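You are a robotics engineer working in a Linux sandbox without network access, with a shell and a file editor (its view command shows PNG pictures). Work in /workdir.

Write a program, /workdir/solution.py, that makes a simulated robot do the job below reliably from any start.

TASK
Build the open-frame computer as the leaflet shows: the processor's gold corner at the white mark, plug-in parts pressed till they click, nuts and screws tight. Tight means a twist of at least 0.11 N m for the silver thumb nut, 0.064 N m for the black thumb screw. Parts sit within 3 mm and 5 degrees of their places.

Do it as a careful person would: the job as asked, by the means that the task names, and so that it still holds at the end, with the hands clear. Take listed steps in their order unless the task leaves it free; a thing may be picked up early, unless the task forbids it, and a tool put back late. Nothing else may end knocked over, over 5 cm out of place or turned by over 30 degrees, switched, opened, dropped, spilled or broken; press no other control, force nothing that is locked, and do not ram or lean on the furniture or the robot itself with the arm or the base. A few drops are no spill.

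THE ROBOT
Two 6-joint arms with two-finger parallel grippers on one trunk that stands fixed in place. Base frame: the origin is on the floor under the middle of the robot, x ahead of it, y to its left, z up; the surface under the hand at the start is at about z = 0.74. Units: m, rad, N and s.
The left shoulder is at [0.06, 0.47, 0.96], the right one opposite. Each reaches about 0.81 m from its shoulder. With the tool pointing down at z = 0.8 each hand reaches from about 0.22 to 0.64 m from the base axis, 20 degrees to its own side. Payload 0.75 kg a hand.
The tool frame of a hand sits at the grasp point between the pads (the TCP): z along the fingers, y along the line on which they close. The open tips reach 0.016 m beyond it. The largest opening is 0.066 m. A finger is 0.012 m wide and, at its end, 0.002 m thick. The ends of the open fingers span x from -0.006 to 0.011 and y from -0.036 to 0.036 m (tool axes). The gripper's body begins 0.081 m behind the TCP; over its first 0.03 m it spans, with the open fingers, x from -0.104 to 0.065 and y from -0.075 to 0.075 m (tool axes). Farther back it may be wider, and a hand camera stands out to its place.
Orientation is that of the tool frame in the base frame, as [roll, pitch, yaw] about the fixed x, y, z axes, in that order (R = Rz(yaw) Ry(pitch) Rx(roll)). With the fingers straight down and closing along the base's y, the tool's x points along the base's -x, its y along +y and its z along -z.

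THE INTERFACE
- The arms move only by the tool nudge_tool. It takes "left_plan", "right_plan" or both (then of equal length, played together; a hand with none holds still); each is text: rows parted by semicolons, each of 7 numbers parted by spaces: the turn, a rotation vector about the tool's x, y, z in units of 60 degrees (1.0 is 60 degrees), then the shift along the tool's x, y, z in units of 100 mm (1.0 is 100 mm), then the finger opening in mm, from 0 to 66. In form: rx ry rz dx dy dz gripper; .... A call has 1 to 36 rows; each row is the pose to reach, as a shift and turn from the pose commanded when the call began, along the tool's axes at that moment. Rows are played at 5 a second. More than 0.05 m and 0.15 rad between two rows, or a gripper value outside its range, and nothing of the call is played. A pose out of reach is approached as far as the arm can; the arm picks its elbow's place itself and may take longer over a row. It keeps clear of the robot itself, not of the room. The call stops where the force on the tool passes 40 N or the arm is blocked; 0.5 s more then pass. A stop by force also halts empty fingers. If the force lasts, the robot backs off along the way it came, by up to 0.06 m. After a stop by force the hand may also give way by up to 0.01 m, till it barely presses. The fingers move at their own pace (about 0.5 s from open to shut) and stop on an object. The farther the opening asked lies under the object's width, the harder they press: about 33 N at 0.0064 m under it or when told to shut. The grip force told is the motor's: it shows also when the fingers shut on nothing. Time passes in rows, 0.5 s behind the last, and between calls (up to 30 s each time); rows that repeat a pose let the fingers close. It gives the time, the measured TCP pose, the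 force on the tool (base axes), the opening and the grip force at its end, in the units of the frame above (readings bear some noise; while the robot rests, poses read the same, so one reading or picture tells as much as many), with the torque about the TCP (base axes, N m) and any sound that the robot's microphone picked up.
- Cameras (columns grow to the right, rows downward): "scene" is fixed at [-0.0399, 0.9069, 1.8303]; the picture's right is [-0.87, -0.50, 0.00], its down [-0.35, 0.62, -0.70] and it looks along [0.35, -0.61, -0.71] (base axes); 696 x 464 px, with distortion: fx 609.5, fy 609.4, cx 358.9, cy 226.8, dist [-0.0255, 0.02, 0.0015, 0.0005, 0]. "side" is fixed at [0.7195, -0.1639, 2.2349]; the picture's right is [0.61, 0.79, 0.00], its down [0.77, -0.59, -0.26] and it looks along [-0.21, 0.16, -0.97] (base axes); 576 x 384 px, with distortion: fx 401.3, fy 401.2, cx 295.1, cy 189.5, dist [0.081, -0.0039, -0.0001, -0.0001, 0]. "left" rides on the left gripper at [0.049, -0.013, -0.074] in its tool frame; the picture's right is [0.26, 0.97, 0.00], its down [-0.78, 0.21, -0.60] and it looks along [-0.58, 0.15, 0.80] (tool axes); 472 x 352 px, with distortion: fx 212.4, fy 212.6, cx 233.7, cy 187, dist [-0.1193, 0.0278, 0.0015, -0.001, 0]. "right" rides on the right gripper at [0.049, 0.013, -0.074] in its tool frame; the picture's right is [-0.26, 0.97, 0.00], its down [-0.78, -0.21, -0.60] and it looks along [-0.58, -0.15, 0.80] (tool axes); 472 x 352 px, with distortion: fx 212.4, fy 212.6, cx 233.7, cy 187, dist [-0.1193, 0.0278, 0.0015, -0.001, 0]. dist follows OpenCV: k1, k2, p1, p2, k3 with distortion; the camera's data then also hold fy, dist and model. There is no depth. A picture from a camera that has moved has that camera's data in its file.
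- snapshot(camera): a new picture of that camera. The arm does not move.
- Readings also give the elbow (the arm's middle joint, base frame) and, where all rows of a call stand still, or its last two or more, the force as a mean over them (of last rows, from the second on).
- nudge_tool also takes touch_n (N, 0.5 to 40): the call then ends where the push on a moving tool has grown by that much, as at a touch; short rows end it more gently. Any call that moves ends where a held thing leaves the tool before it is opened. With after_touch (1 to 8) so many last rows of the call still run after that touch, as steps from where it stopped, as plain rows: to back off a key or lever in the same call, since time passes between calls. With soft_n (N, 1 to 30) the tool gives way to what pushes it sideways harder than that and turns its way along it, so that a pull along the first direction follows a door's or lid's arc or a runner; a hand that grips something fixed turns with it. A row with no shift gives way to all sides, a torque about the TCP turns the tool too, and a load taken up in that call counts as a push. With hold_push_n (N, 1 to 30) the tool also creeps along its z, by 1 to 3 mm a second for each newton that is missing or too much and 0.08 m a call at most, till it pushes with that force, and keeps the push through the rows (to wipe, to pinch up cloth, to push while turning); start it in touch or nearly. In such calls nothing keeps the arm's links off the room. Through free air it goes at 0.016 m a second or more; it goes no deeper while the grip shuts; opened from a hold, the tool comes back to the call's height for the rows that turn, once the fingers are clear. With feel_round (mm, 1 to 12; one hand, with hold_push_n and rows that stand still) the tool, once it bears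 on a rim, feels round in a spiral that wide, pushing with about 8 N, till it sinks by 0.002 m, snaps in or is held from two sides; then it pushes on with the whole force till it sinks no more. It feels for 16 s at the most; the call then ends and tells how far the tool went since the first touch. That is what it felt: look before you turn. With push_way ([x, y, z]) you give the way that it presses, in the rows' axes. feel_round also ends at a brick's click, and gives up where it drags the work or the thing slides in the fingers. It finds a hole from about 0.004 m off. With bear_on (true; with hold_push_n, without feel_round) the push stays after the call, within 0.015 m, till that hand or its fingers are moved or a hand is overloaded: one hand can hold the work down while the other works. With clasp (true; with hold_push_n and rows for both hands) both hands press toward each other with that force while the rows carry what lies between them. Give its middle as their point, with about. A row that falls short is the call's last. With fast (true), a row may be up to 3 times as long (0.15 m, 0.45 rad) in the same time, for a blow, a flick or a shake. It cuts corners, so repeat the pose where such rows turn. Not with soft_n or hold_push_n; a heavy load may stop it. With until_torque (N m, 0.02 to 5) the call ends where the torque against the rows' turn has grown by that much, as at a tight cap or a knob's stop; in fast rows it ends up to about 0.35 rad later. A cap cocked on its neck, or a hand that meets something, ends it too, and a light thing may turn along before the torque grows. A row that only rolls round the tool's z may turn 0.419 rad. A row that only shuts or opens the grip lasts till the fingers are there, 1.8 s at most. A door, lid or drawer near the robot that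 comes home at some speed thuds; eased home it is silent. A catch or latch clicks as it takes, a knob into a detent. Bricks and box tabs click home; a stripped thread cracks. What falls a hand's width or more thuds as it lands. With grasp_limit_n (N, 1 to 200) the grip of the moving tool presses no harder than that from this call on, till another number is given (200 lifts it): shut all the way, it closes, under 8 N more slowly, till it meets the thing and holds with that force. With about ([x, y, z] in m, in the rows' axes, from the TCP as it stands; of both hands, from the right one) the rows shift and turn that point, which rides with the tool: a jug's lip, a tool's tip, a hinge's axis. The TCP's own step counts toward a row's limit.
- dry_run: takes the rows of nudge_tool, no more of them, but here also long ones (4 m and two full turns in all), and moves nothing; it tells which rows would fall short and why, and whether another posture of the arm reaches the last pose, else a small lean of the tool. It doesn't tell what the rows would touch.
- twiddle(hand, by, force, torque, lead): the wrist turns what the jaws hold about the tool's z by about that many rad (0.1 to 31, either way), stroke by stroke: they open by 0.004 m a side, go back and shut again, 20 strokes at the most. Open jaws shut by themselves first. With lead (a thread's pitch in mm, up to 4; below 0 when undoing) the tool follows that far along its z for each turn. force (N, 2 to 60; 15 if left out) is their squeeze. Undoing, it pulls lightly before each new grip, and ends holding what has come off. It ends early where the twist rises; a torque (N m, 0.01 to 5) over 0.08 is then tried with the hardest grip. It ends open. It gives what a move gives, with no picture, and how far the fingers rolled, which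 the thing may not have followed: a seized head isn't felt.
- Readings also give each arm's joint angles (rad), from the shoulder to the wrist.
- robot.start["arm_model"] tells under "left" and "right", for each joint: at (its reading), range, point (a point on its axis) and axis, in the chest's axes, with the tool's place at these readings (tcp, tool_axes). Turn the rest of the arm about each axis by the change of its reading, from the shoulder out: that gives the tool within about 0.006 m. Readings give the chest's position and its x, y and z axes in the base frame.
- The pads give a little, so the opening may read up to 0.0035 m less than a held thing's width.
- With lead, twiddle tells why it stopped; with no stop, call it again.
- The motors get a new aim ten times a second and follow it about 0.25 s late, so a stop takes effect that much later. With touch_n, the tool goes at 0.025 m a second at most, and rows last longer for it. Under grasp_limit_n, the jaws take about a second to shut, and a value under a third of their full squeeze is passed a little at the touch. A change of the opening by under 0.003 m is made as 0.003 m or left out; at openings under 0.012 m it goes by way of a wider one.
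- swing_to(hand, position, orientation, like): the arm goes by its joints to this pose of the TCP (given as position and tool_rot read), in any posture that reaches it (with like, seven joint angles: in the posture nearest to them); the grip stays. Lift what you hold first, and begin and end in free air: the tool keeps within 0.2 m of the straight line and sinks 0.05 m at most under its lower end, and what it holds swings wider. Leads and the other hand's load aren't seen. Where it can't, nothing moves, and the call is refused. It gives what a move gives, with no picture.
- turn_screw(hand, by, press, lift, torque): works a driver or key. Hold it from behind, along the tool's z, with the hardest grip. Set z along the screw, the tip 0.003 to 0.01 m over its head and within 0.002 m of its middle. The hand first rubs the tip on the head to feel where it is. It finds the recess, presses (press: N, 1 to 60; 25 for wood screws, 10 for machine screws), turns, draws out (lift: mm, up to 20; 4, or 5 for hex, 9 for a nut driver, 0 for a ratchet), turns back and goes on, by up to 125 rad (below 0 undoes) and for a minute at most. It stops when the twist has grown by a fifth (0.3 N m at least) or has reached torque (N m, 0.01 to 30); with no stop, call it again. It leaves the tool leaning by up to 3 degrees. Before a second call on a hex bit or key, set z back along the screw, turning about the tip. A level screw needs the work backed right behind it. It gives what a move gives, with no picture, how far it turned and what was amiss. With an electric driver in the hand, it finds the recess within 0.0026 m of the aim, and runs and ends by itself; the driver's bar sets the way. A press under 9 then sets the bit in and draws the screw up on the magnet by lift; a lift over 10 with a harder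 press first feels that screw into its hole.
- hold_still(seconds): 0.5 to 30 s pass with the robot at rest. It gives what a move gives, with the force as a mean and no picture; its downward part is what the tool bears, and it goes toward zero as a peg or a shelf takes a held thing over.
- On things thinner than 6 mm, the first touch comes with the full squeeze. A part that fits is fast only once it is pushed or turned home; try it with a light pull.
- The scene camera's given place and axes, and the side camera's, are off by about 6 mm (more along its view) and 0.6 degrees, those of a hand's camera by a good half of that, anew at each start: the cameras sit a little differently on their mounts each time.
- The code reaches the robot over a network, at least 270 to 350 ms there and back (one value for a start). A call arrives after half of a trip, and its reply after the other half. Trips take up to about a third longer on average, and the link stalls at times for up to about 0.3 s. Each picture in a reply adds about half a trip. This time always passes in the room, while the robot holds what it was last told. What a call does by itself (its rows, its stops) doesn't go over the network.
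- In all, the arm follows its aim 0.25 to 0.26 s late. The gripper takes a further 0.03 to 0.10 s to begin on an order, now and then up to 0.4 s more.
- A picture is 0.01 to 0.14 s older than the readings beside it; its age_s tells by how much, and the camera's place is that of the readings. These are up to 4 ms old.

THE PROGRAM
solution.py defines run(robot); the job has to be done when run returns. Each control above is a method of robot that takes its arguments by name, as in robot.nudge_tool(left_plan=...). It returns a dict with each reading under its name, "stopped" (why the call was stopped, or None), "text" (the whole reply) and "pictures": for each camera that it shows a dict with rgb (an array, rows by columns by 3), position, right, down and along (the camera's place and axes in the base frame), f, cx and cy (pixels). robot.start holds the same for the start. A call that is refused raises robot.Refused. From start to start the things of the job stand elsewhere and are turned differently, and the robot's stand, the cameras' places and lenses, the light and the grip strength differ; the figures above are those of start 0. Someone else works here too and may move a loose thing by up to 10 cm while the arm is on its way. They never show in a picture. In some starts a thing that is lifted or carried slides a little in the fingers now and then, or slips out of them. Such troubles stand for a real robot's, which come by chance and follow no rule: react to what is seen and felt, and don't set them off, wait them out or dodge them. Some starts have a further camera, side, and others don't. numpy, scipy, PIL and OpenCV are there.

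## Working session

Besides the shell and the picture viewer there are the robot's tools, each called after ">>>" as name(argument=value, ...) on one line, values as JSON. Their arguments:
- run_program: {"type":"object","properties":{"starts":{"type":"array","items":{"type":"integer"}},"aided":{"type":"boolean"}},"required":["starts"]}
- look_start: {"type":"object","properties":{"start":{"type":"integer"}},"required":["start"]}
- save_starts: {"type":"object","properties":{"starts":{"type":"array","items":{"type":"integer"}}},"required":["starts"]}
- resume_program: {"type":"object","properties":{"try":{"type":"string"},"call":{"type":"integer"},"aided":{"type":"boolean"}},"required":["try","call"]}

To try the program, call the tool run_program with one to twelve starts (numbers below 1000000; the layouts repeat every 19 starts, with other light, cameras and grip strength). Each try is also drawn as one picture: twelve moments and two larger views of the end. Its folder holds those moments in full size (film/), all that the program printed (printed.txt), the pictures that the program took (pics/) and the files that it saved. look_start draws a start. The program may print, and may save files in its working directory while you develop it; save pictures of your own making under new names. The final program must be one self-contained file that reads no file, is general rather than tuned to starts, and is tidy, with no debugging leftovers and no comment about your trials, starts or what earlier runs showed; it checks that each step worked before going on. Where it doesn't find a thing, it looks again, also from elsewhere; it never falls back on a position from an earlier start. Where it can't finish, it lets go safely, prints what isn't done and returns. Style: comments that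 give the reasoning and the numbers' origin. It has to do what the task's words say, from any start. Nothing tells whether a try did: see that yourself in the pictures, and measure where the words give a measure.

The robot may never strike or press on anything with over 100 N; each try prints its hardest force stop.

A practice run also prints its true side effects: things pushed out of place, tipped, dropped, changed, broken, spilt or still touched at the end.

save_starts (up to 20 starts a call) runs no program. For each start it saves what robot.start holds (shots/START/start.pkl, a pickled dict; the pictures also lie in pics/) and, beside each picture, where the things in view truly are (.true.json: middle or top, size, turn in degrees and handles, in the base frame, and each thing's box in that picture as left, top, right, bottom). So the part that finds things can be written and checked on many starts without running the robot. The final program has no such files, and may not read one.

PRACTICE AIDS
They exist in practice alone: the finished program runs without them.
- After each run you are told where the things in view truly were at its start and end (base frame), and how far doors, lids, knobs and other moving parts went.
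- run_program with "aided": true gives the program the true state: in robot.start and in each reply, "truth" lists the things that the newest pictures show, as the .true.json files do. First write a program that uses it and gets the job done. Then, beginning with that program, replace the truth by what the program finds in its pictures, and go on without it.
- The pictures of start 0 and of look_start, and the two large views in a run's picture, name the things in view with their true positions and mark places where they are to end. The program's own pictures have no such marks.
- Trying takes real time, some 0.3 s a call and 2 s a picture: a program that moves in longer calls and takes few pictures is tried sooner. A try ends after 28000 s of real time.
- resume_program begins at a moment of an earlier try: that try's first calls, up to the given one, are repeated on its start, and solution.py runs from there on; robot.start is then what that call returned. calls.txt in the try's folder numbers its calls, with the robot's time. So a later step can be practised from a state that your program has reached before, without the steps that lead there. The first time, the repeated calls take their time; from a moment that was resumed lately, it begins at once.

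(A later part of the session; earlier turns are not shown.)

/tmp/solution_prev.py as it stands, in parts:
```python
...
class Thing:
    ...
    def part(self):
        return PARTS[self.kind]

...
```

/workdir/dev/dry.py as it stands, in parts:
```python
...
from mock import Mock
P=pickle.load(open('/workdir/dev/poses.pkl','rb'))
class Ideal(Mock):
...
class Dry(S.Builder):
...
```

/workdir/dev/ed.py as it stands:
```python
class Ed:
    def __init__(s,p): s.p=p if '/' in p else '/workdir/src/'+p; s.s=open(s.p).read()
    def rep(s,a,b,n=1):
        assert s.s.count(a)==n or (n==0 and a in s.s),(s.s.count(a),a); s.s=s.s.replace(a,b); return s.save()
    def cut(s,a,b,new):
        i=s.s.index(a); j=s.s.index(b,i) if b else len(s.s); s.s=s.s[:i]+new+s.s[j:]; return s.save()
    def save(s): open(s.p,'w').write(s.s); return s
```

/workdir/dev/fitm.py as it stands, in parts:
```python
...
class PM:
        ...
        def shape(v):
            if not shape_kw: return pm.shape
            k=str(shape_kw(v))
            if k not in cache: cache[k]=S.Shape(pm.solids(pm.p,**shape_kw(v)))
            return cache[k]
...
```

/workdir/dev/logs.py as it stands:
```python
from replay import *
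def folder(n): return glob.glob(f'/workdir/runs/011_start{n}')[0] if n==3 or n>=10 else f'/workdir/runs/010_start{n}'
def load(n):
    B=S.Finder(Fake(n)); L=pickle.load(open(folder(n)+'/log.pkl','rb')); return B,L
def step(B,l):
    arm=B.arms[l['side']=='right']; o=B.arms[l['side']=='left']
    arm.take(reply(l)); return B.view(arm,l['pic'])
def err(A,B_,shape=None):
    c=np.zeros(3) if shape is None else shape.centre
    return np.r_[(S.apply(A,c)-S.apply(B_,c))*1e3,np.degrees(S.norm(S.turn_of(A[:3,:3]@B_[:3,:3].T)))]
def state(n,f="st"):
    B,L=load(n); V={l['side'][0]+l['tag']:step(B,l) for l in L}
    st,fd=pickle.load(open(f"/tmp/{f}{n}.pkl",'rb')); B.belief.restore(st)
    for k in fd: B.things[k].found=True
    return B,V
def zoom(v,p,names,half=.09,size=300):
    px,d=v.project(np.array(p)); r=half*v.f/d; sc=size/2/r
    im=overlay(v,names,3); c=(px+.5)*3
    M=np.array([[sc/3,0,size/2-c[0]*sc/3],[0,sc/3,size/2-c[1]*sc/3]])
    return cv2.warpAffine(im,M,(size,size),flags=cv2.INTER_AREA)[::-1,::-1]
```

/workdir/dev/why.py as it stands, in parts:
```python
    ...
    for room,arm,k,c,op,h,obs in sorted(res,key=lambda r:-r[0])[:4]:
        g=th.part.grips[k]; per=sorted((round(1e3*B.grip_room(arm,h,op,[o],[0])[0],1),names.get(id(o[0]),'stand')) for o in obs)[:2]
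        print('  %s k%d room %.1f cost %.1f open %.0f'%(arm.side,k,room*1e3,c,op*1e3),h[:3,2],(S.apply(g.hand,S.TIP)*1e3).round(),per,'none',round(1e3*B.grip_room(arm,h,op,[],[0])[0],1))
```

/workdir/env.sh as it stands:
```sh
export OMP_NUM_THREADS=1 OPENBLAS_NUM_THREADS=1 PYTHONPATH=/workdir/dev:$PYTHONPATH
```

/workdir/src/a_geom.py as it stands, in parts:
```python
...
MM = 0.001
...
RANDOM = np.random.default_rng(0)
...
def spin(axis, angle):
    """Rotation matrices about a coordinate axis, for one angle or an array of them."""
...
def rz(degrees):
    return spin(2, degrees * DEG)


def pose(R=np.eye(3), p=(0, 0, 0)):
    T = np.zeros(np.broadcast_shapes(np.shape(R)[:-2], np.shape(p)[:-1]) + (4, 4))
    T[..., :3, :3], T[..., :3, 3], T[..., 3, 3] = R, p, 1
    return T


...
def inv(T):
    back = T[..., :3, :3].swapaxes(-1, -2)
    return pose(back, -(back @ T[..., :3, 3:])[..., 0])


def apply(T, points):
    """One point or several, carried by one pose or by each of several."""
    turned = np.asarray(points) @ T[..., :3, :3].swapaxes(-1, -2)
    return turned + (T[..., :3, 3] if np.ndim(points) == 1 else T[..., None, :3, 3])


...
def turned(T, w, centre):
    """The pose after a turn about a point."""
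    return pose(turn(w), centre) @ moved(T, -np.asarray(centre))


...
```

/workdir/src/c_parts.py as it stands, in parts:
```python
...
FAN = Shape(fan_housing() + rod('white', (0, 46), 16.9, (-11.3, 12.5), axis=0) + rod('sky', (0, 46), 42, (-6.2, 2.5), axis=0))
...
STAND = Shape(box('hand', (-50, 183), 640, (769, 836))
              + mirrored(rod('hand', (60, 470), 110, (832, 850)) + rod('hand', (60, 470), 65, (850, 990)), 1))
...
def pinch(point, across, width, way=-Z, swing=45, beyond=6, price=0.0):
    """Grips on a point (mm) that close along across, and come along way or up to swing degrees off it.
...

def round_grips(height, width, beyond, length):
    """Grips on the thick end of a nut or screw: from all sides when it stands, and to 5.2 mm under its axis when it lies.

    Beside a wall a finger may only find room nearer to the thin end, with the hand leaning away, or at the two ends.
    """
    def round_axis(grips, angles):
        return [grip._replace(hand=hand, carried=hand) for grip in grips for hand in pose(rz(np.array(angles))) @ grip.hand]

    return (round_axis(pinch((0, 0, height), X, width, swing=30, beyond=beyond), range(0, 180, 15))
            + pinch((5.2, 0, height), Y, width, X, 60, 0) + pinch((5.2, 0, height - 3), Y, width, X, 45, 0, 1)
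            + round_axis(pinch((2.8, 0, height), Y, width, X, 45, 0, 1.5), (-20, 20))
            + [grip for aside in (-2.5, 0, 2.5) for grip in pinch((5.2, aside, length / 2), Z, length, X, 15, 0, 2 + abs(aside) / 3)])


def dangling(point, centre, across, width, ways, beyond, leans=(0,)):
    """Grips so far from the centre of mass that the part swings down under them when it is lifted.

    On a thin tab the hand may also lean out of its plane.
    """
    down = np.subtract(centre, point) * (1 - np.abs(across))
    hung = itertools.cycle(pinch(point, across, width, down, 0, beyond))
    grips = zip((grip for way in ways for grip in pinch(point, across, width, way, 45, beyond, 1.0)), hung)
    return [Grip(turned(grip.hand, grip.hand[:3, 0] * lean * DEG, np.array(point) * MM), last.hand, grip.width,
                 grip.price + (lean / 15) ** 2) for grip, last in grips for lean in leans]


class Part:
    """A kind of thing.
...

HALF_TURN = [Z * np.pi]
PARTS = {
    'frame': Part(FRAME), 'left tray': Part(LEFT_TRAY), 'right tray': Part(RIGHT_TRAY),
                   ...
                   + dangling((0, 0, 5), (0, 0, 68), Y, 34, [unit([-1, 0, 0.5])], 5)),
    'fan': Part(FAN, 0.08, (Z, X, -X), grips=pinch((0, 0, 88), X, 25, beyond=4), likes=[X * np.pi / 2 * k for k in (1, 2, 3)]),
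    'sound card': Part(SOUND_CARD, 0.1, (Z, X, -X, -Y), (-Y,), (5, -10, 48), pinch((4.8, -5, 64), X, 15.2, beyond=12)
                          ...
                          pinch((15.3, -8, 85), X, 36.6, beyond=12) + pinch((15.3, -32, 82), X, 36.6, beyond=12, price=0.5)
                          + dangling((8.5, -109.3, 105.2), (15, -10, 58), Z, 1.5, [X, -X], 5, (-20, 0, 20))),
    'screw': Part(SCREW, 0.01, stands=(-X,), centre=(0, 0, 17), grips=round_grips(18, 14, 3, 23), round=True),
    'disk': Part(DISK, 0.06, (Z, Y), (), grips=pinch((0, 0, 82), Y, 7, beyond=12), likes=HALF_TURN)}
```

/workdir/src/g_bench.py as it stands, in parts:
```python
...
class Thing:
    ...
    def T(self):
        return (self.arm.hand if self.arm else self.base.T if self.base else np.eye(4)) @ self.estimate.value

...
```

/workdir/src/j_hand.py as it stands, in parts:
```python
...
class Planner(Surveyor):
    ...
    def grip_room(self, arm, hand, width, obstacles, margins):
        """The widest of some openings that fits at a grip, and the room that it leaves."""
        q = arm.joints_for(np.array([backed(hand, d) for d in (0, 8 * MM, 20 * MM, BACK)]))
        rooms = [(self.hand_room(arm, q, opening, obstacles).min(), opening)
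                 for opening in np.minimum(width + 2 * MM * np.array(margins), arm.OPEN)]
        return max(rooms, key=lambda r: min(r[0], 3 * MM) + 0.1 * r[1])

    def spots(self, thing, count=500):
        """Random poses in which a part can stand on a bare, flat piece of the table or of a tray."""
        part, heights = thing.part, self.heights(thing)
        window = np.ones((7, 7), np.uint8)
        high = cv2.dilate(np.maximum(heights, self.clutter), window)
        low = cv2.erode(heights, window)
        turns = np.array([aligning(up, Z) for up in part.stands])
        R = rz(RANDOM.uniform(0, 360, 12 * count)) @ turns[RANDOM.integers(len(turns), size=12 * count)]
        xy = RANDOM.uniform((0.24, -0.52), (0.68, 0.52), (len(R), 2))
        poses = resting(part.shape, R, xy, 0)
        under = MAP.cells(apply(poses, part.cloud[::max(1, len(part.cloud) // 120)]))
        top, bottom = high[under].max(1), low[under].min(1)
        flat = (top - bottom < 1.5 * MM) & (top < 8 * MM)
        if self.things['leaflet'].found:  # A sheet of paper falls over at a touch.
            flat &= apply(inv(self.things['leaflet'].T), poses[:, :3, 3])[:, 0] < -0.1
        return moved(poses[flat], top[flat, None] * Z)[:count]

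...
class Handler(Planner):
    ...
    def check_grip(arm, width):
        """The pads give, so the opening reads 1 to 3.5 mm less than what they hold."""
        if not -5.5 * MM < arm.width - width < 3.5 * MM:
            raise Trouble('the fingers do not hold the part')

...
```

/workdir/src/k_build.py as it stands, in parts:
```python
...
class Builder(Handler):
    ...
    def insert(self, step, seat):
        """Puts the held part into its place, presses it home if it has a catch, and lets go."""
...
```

View /tmp/a.png

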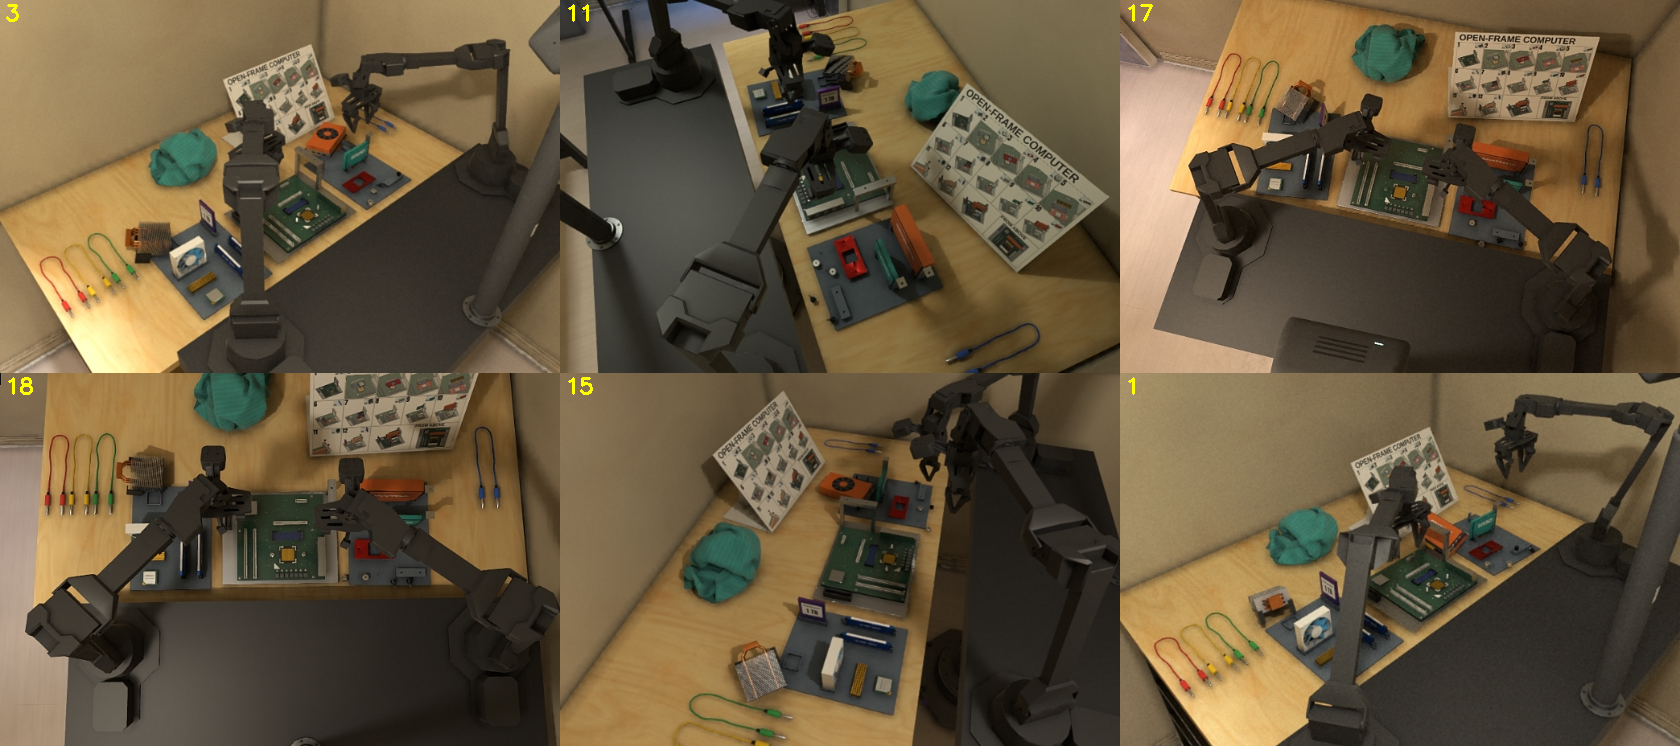

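```bash
cd /workdir; for d in runs/01[78]* runs/02[123]*; do [ -f $d/log.txt ] || continue; echo -n "$(basename $d) lifts=$(grep -c ' lifted ' $d/log.txt) "; grep -B3 "TROUBLE.*\(left the tool\|slipped\)" $d/log.txt | grep -v '\*' | awk '{if($3=="TROUBLE") printf "[%s %s after %s] ",$1,$4,p; p=$3}'; echo; done | grep -v "lifts=0 $" | awk '{printf "%s; ",$0}' | cut -c1-3000; echo; grep -h "not where it was" runs/01[78]*/log.txt runs/02[123]*/log.txt | cut -c1-80 | head -20
```

```text
017_start1 lifts=6 ; 017_start10 lifts=2 ; 017_start16 lifts=2 ; 017_start4 lifts=3 ; 017_start7 lifts=3 ; 018_start15 lifts=4 ; 018_start17 lifts=1 ; 018_start18 lifts=5 ; 018_start19 lifts=3 ; 018_start2 lifts=1 ; 018_start23 lifts=2 ; 018_start35 lifts=6 ; 018_start5 lifts=3 ; 018_start6 lifts=1 ; 018_start8 lifts=2 ; 018_start9 lifts=2 ; 022_start100 lifts=4 ; 022_start102 lifts=5 ; 022_start103 lifts=7 [106 processor after shut] ; 022_start109 lifts=5 ; 022_start110 lifts=5 ; 022_start111 lifts=14 [31 processor after shut] ; 022_start112 lifts=1 ; 022_start113 lifts=4 [107 processor after shut] ; 022_start95 lifts=4 ; 022_start96 lifts=3 ; 022_start97 lifts=7 ; 022_start99 lifts=7 ; 023_start113 lifts=3 ; 023_start114 lifts=2 ; 023_start115 lifts=2 ; 023_start116 lifts=2 ; 023_start117 lifts=2 ; 023_start118 lifts=2 ; 023_start119 lifts=2 ; 023_start120 lifts=2 ; 023_start121 lifts=3 ; 023_start122 lifts=4 [43 processor after lifted] [112 processor after settle] ; 023_start123 lifts=4 [33 processor after settle] ; 023_start124 lifts=3 ; 

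38 126 FAILED Trouble('the graphics card is not where it was')
55 182 FAILED Trouble('the graphics card is not where it was')
359 1094 TROUBLE processor the processor is not where it was
660 1792 TROUBLE fan the fan is not where it was
799 2264 TROUBLE fan the fan is not where it was
822 2335 TROUBLE fan the fan is not where it was
```

```bash
cd /workdir/dev; . ../env.sh; python3 - <<'E'
s=open('why.py').read()
s=s.replace("    res=[]\n","    res=[]\n    if th.part.round:\n        x,y,z=th.T[:3,2]; th.estimate.value=S.pose(S.spin(2,np.arctan2(y,x))@S.spin(1,np.arccos(np.clip(z,-1,1))),th.T[:3,3])\n")
s=s.replace("[:4]:","[:3]:").replace("per=sorted((round(1e3*B.grip_room(arm,h,op,[o],[0])[0],1),","per=sorted((float(round(1e3*B.grip_room(arm,h,op,[o],[0])[0],1)),")
open('why.py','w').write(s)
E
timeout 300 python3 why.py 17:screw_1 17:screw_2 4:screw_2 12:screw_1 14:screw_1 5:screw_1 9:screw_1 | grep -v "left reach"; cat > /tmp/q.py <<'E'
import sys; sys.path.insert(0,'/workdir/dev')
from dry import *
import cv2
ims=[]
for n in (17,4,12,14,5,9,18,2):
    B=Dry(n); c=np.mean([B.things[k].centre for k in ('screw 1','screw 2')],0)
    im=np.zeros((400,400,3),np.uint8); px=lambda p:np.int32(np.c_[200-(p[:,1]-c[1])*2200,200-(p[:,0]-c[0])*2200])
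    sol=[S.apply(t.T,k) for t in B.things.values() if t.found for k in t.part.shape.corners]+[k for k in S.STAND.corners[:1]]
    for k in sorted(sol,key=lambda k:k[:,2].max()):
        h=int(np.clip((k[:,2].max()-.74)/.03,0,1)*200+50); cv2.fillConvexPoly(im,cv2.convexHull(px(k)),(h,h,h)); cv2.polylines(im,[cv2.convexHull(px(k))],1,(0,0,255))
    cv2.putText(im,str(n),(5,20),0,.7,(0,255,255),2); ims.append(im)
cv2.imwrite('/tmp/a.png',np.vstack([np.hstack(ims[:4]),np.hstack(ims[4:])]))
E
timeout 100 python3 /tmp/q.py
```

```text
== 17:screw_1 [ 0.23 -0.3   0.75] up [1. 0. 0.] yaw x [-0.  0.] z [ 0.5  -0.87] low 746.3
right reachable 106 of 358
  right k331 room -2.2 cost 3.4 open 29 [-0.11 -0.07 -0.99] [ 4. -2. 12.] [(-2.2, 'right tray'), (1.9, 'stand')] none 7.8
  right k329 room -2.6 cost 3.3 open 29 [-0.22 -0.13 -0.97] [ 4. -2. 12.] [(-2.6, 'right tray'), (3.0, 'screw 2')] none 7.8
  right k244 room -4.4 cost 1.7 open 34 [-0.35  0.61 -0.71] [ 1.  0. 18.] [(-4.4, 'right tray'), (1.8, 'stand')] none 7.0
== 17:screw_2 [ 0.23 -0.36  0.75] up [1. 0. 0.] yaw x [ 0. -0.] z [-0.74  0.67] low 746.3
right reachable 99 of 358
  right k259 room 2.1 cost 1.9 open 24 [-0.19  0.17 -0.97] [ 4.  0. 15.] [(2.1, 'right tray'), (4.8, 'stand')] none 7.8
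  right k257 room 2.1 cost 1.9 open 24 [-0.28  0.26 -0.92] [ 3.  0. 15.] [(2.1, 'right tray'), (5.3, 'screw 2')] none 7.8
  right k251 room 2.1 cost 2.5 open 28 [-0.53  0.47 -0.71] [ 1.  0. 15.] [(2.1, 'right tray'), (7.0, 'cloth')] none 7.0
== 4:screw_2 [ 0.25 -0.4   0.75] up [1. 0. 0.] yaw x [-0. -0.] z [0.52 0.86] low 740.3
right reachable 94 of 358
  right k353 room -1.8 cost 4.2 open 43 [ 0.  0. -1.] [ 5.  2. 12.] [(-1.8, 'right tray'), (1.8, 'cloth')] none 1.8
  right k343 room -1.9 cost 3.4 open 43 [ 0.  0. -1.] [ 5.  0. 12.] [(-1.9, 'right tray'), (1.8, 'cloth')] none 1.8
  right k355 room -2.0 cost 3.9 open 43 [-0.11  0.07 -0.99] [ 4.  2. 12.] [(-2.0, 'right tray'), (1.3, 'cloth')] none 1.3
== 12:screw_1 [ 0.28 -0.36  0.75] up [1. 0. 0.] yaw x [-0.  0.] z [ 0.87 -0.5 ] low 746.3
right reachable 111 of 358
  right k305 room -1.8 cost 2.7 open 34 [ 0.06  0.36 -0.93] [ 2.  1. 18.] [(-1.8, 'right tray'), (3.5, 'cloth')] none 3.5
  right k309 room -1.8 cost 2.4 open 34 [-0.06  0.42 -0.91] [ 1.  0. 18.] [(-1.8, 'right tray'), (3.5, 'cloth')] none 3.5
  right k313 room -1.8 cost 2.3 open 34 [-0.17  0.46 -0.87] [ 0.  0. 18.] [(-1.8, 'right tray'), (3.5, 'cloth')] none 3.5
== 14:screw_1 [ 0.28 -0.33  0.75] up [1. 0. 0.] yaw x [0. 0.] z [-0.37 -0.93] low 746.3
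right reachable 113 of 358
  right k283 room -0.6 cost 2.6 open 34 [ 0.02 -0.67 -0.75] [-1. -0. 18.] [(-0.6, 'right tray'), (3.5, 'cloth')] none 3.5
  right k287 room -2.0 cost 2.3 open 34 [ 0.09 -0.57 -0.81] [-0. -0. 18.] [(-2.0, 'stand'), (-0.6, 'right tray')] none 3.5
  right k335 room -2.6 cost 3.8 open 29 [ 0.12 -0.05 -0.99] [ 4. -3. 12.] [(-2.6, 'right tray'), (2.6, 'stand')] none 7.3
== 5:screw_1 [ 0.25 -0.43  0.75] up [1. 0. 0.] yaw x [0. 0.] z [-1.  0.] low 740.3
right reachable 80 of 358
  right k223 room 1.8 cost 1.1 open 34 [-0.61  0.   -0.79] [ 2.  0. 18.] [(1.8, 'cloth'), (1.8, 'cooler')] none 1.8
  right k225 room 1.8 cost 0.8 open 34 [-0.5   0.   -0.87] [ 2.  0. 18.] [(1.8, 'cloth'), (1.8, 'cooler')] none 1.8
  right k227 room 1.8 cost 0.7 open 34 [-0.38  0.   -0.92] [ 3.  0. 18.] [(1.8, 'cloth'), (1.8, 'cooler')] none 1.8
== 9:screw_1 [ 0.27 -0.33  0.75] up [1. 0. 0.] yaw x [-0.  0.] z [ 0.87 -0.48] low 746.3
right reachable 112 of 358
  right k260 room -0.6 cost 2.0 open 34 [ 0.11 -0.06 -0.99] [ 4.  0. 15.] [(-0.6, 'right tray'), (0.2, 'stand')] none 7.3
  right k325 room -0.6 cost 3.0 open 24 [-0.5   0.55 -0.66] [-1. -0. 18.] [(-0.6, 'right tray'), (0.1, 'cloth')] none 0.1
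  right k262 room -0.7 cost 1.8 open 34 [ 0. -0. -1.] [ 5.  0. 15.] [(-0.7, 'right tray'), (7.8, 'cloth')] none 7.8
```

View /tmp/a.png

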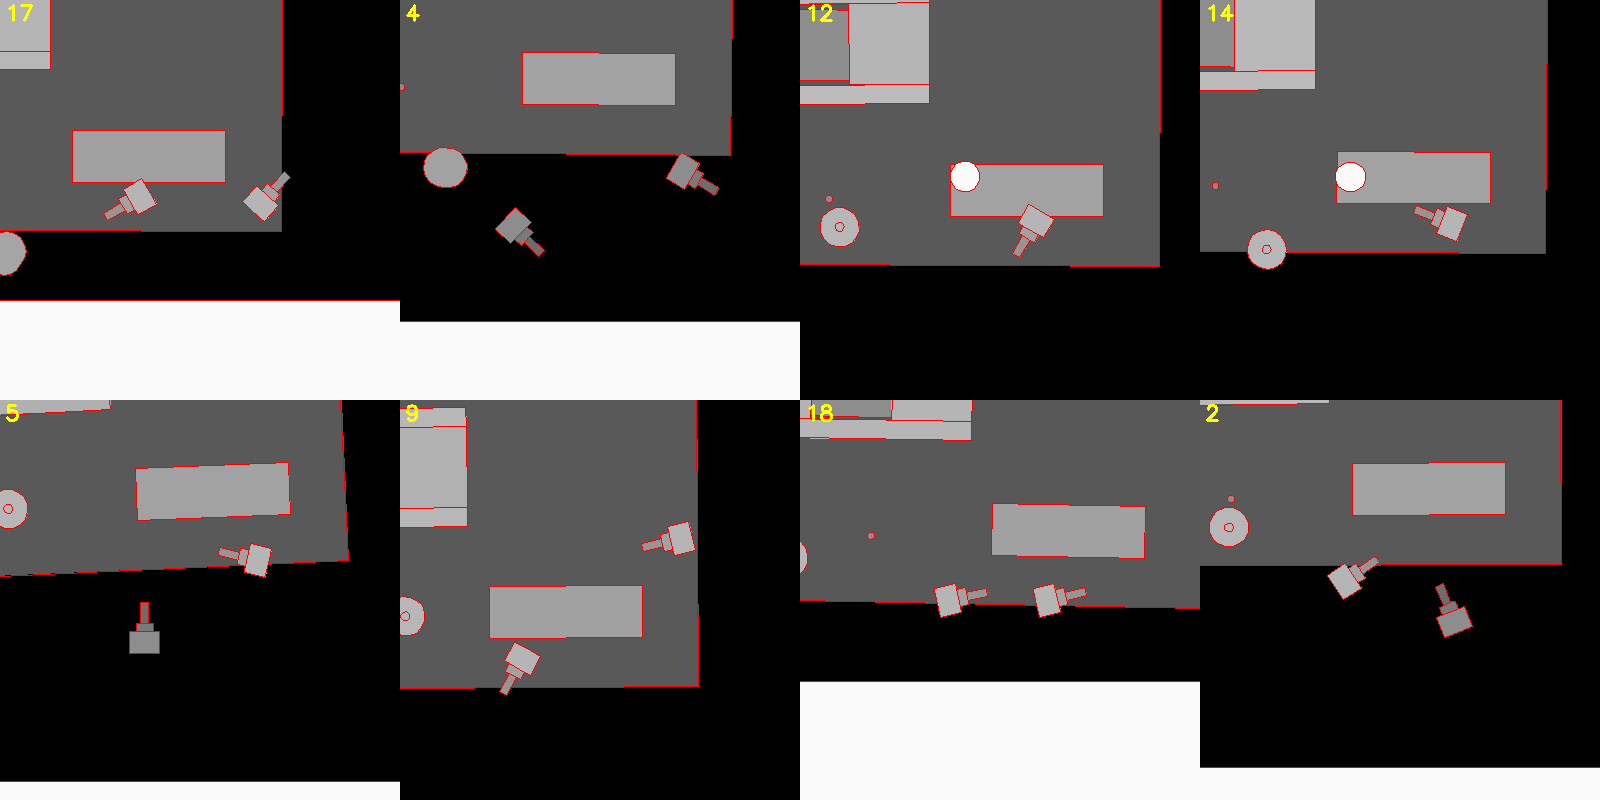

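```bash
cd /workdir; . ./env.sh; python3 - <<'E'
import sys; sys.path.insert(0,'dev')
from ed import Ed
e=Ed('c_parts.py')
e.rep('''def round_grips(height''','''def repeated(grips, turns):
    """The grips, carried over to other sides of a part."""
    return [grip._replace(hand=hand, carried=hand) for grip in grips for hand in turns @ grip.hand]


def round_grips(height''')
e.cut("    def round_axis(grips, angles):","def dangling(",'''    return (repeated(pinch((0, 0, height), X, width, swing=30, beyond=beyond), pose(rz(np.arange(0, 180, 15))))
            + pinch((5.2, 0, height), Y, width, X, 60, 0) + pinch((5.2, 0, height - 3), Y, width, X, 45, 0, 1)
            + repeated(pinch((2.8, 0, height), Y, width, X, 45, 0, 1.5), pose(rz(np.array([-20, 20]))))
            + [grip for aside in (-2.5, 0, 2.5) for grip in pinch((5.2, aside, length / 2), Z, length, X, 15, 0, 2 + abs(aside) / 3)])


''')
e.rep("def dangling(point, centre, across, width, ways, beyond, leans=(0,)):","def dangling(point, centre, across, width, ways, beyond, leans=(0,), price=1.0):")
e.rep("way, 45, beyond, 1.0)), hung)","way, 45, beyond, price)), hung)")
e.rep('''+ dangling((8.5, -109.3, 105.2), (15, -10, 58), Z, 1.5, [X, -X], 5, (-20, 0, 20))),''','''+ dangling((8.5, -109.3, 105.2), (15, -10, 58), Z, 1.5, [X, -X], 5, (-20, 0, 20))
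                          + dangling((8.5, -114.5, 105.2), (15, -10, 58), Z, 1.5, [X, -X], 5, (-20, 0, 20), 2)),''')
e.rep("grips=round_grips(18, 14, 3, 23), round=True)","round=True,\n                  grips=round_grips(18, 14, 3, 23) + pinch((5.2, 0, 2), Y, 3.8, X, 45, 0, 0.5))")
e.rep('''    'fan': Part(FAN, 0.08, (Z, X, -X), grips=pinch((0, 0, 88), X, 25, beyond=4), likes=[X * np.pi / 2 * k for k in (1, 2, 3)]),''',
'''    # A fan that lies flat is too wide for the hand, and is taken by the wall of its housing.
    'fan': Part(FAN, 0.08, (Z, X, -X), (Z, Y, -Z, -Y), likes=QUARTER_TURNS[1:], grips=repeated(
        pinch((0, 0, 88), X, 25, beyond=4) + pinch((5, 0, 90.5), Z, 3, -X, 30, 0, 1) + pinch((-7, 0, 90.5), Z, 3, X, 30, 0, 1),
        turned(np.eye(4), QUARTER_TURNS, FAN.centre))),''')
e.rep("HALF_TURN = [Z * np.pi]\n","HALF_TURN, QUARTER_TURNS = [Z * np.pi], X * np.pi / 2 * np.arange(4)[:, None]\n")
e=Ed('j_hand.py')
e.rep("xy = RANDOM.uniform((0.24, -0.52), (0.68, 0.52), (len(R), 2))","xy = RANDOM.uniform((0.24, -0.56), (0.68, 0.56), (len(R), 2))")
e.rep('''            flat &= apply(inv(self.things['leaflet'].T), poses[:, :3, 3])[:, 0] < -0.1
''','''            x, y, _ = apply(inv(self.things['leaflet'].T), poses[:, :3, 3]).T
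            flat &= (x < -0.1) | (np.abs(y) > 0.32)
''')
e.rep("        if not -5.5 * MM < arm.width - width < 3.5 * MM:","        if not -min(5.5 * MM, 2.3 * MM + width / 6) < arm.width - width < 3.5 * MM:")
E
grep -n -A8 "^def turned\|^def resting\|^def pose" src/a_geom.py; python3 dev/build.py dev/wrap.py dev/x7.py;  (for a in "17 screw" "4 screw" "12 screw" "2 fan" "10 fan" "9 graphics" "13 graphics"; do set -- $a; timeout 150 python3 -u dev/dry.py $1 $2 2>&1 | grep -v "cpu\|twist\|again"; done > /tmp/o0 &) ; for n in 18 3 11 17 4; do timeout 150 python3 -u dev/dry.py $n cooler 2>&1 | grep -v "again"; done > /tmp/o1; sleep 10; cut -c1-170 /tmp/o0 /tmp/o1
```

```text
63:def pose(R=np.eye(3), p=(0, 0, 0)):
64-    T = np.zeros(np.broadcast_shapes(np.shape(R)[:-2], np.shape(p)[:-1]) + (4, 4))
65-    T[..., :3, :3], T[..., :3, 3], T[..., 3, 3] = R, p, 1
66-    return T
67-
68-
69-def at(x, y, z, R=np.eye(3)):
70-    """A pose whose place is given in millimetres."""
71-    return pose(R, np.array([x, y, z]) * MM)
--
89:def turned(T, w, centre):
90-    """The pose after a turn about a point."""
91-    return pose(turn(w), centre) @ moved(T, -np.asarray(centre))
92-
93-
94-def changed(T, d):
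95-    return pose(turn(d[..., 3:]) @ T[..., :3, :3], T[..., :3, 3] + d[..., :3])
96-
97-
NO ATTR reshape 605
2758 lines
== layout 17
   0 LEG screw 1 right 10.47 False [-0.07  0.11 -0.99] [-0.12  0.05 -0.99] [ 0.33 -0.28  0.75] [-1.  0.  0.] True
   26 LEG screw 1 right 2.05 True [-0.46  0.21 -0.87] [-0.22  0.84 -0.5 ] [ 0.41 -0.08  0.86] [ 0. -0.  1.] True
   190 LEG screw 2 right 5.73 True [-0.1   0.09 -0.99] [0.   0.99 0.13] [ 0.47 -0.08  0.86] [ 0. -0.  1.] True
sim 358 calls 125 pics 43
== layout 4
   0 LEG screw 1 right 2.02 True [-0.35 -0.36 -0.87] [ 0.01  0.87 -0.5 ] [ 0.45 -0.13  0.86] [ 0. -0.  1.] True
   164 LEG screw 2 right 8.94 False [-0.13 -0.22 -0.97] [-0.25 -0.08 -0.97] [ 0.34 -0.4   0.75] [-1.  0.  0.] True
   194 LEG screw 2 right 2.17 True [-0.36 -0.12 -0.92] [ 0.01  0.92 -0.38] [ 0.51 -0.13  0.86] [ 0. -0.  1.] True
sim 353 calls 124 pics 43
== layout 18
   0 LEG cooler left 17.06 False [ 0.02 -0.01 -1.  ] [-0. -0. -1.] [0.43 0.54 0.86] [ 0.  0. -1.] False
   34 LEG cooler left 13.81 False [-0.34  0.18 -0.92] [ 0.26 -0.89 -0.38] [0.56 0.33 0.79] [ 0. -1.  0.] True
   78 LEG cooler left 9.27 False [-0.  0. -1.] [-0.  0. -1.] [0.66 0.24 0.79] [ 0. -1.  0.] True
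   127 LEG cooler left 3.08 True [ 0.5  -0.78 -0.38] [ 0.    0.38 -0.92] [0.31 0.04 0.77] [0. 0. 1.] True
  cpu 35.2 cooler
sim 175 calls 54 pics 27
== layout 3
   0 LEG cooler left 23.75 False [ 0.01 -0.04 -1.  ] [ 0.  0. -1.] [0.56 0.55 0.86] [ 0.  0. -1.] False
   39 LEG cooler left 21.56 False [-0.    0.5  -0.87] [ 0.57 -0.65 -0.5 ] [0.6  0.38 0.79] [0. 1. 0.] True
   73 LEG cooler left 12.77 False [ 0.08 -0.1  -0.99] [-0.13  0.04 -0.99] [0.63 0.5  0.79] [0. 1. 0.] True
   121 LEG cooler left 1.77 True [ 0.25 -0.07 -0.97] [ 0.   -0.97 -0.26] [0.35 0.04 0.77] [0. 0. 1.] True
  cpu 34.8 cooler
sim 161 calls 52 pics 27
== layout 11
   0 LEG cooler left 17.98 False [ 0.16 -0.13 -0.98] [ 0. -0. -1.] [0.53 0.5  0.86] [ 0.  0. -1.] False
   38 LEG cooler left 11.73 False [ 0.07  0.38 -0.92] [-0.02  0.92 -0.38] [0.54 0.47 0.79] [0. 1. 0.] True
   83 LEG cooler left 6.0 False [-0.  0. -1.] [-0. -0. -1.] [0.54 0.57 0.79] [0. 1. 0.] True
   134 LEG cooler left 1.44 True [ 0.1   0.86 -0.5 ] [ 0.   -0.5  -0.87] [ 0.35 -0.01  0.77] [0. 0. 1.] True
  cpu 26.6 cooler
sim 176 calls 53 pics 27
== layout 17
   0 LEG cooler left 18.64 False [ 0.07 -0.08 -0.99] [-0. -0. -1.] [0.56 0.51 0.86] [ 0.  0. -1.] False
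   36 LEG cooler left 15.91 False [-0.21  0.32 -0.92] [ 0.7  -0.6  -0.38] [0.58 0.45 0.79] [ 0. -1.  0.] True
   79 LEG cooler left 10.57 False [-0.  0. -1.] [-0.  0. -1.] [0.66 0.24 0.79] [ 0. -1.  0.] True
   130 LEG cooler left 3.45 True [ 0.5  -0.78 -0.38] [ 0.    0.38 -0.92] [0.31 0.04 0.77] [0. 0. 1.] True
  cpu 34.2 cooler
sim 179 calls 54 pics 27
== layout 4
   0 LEG cooler left 17.77 False [ 0.06 -0.09 -0.99] [ 0.  0. -1.] [0.45 0.51 0.86] [ 0.  0. -1.] False
   34 LEG cooler left 11.78 False [-0.37  0.08 -0.92] [-0.02  0.92 -0.38] [0.54 0.47 0.79] [0. 1. 0.] True
   78 LEG cooler left 6.09 False [-0.  0. -1.] [-0. -0. -1.] [0.54 0.57 0.79] [0. 1. 0.] True
   129 LEG cooler left 1.54 True [ 0.04  0.38 -0.92] [-0.01 -0.92 -0.38] [ 0.35 -0.01  0.77] [0. 0. 1.] True
  cpu 32.5 cooler
sim 168 calls 53 pics 27
```

```bash
cd /workdir; . ./env.sh; cat /tmp/o0 2>/dev/null | tail -60; ls runs | tail -20; cat dev/skip.json; wc -l src/*
```

```text
== layout 17
   0 LEG screw 1 right 10.47 False [-0.07  0.11 -0.99] [-0.12  0.05 -0.99] [ 0.33 -0.28  0.75] [-1.  0.  0.] True
   26 LEG screw 1 right 2.05 True [-0.46  0.21 -0.87] [-0.22  0.84 -0.5 ] [ 0.41 -0.08  0.86] [ 0. -0.  1.] True
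   190 LEG screw 2 right 5.73 True [-0.1   0.09 -0.99] [0.   0.99 0.13] [ 0.47 -0.08  0.86] [ 0. -0.  1.] True
sim 358 calls 125 pics 43
== layout 4
   0 LEG screw 1 right 2.02 True [-0.35 -0.36 -0.87] [ 0.01  0.87 -0.5 ] [ 0.45 -0.13  0.86] [ 0. -0.  1.] True
   164 LEG screw 2 right 8.94 False [-0.13 -0.22 -0.97] [-0.25 -0.08 -0.97] [ 0.34 -0.4   0.75] [-1.  0.  0.] True
   194 LEG screw 2 right 2.17 True [-0.36 -0.12 -0.92] [ 0.01  0.92 -0.38] [ 0.51 -0.13  0.86] [ 0. -0.  1.] True
sim 353 calls 124 pics 43
022_start95
022_start96
022_start97
022_start99
023_start113
023_start114
023_start115
023_start116
023_start117
023_start118
023_start119
023_start120
023_start121
023_start122
023_start123
023_start124
024_start118
025_start118
026_start117
027_start119
{"cap": 450}
   295 src/a_geom.py
    16 src/b_mat.py
   223 src/c_parts.py
   356 src/d_vision.py
    61 src/e_filter.py
   197 src/f_arm.py
    89 src/g_bench.py
   205 src/h_moves.py
   202 src/i_find.py
   269 src/i_small.py
   349 src/j_hand.py
   394 src/k_build.py
    15 src/z_run.txt
  2671 total
```

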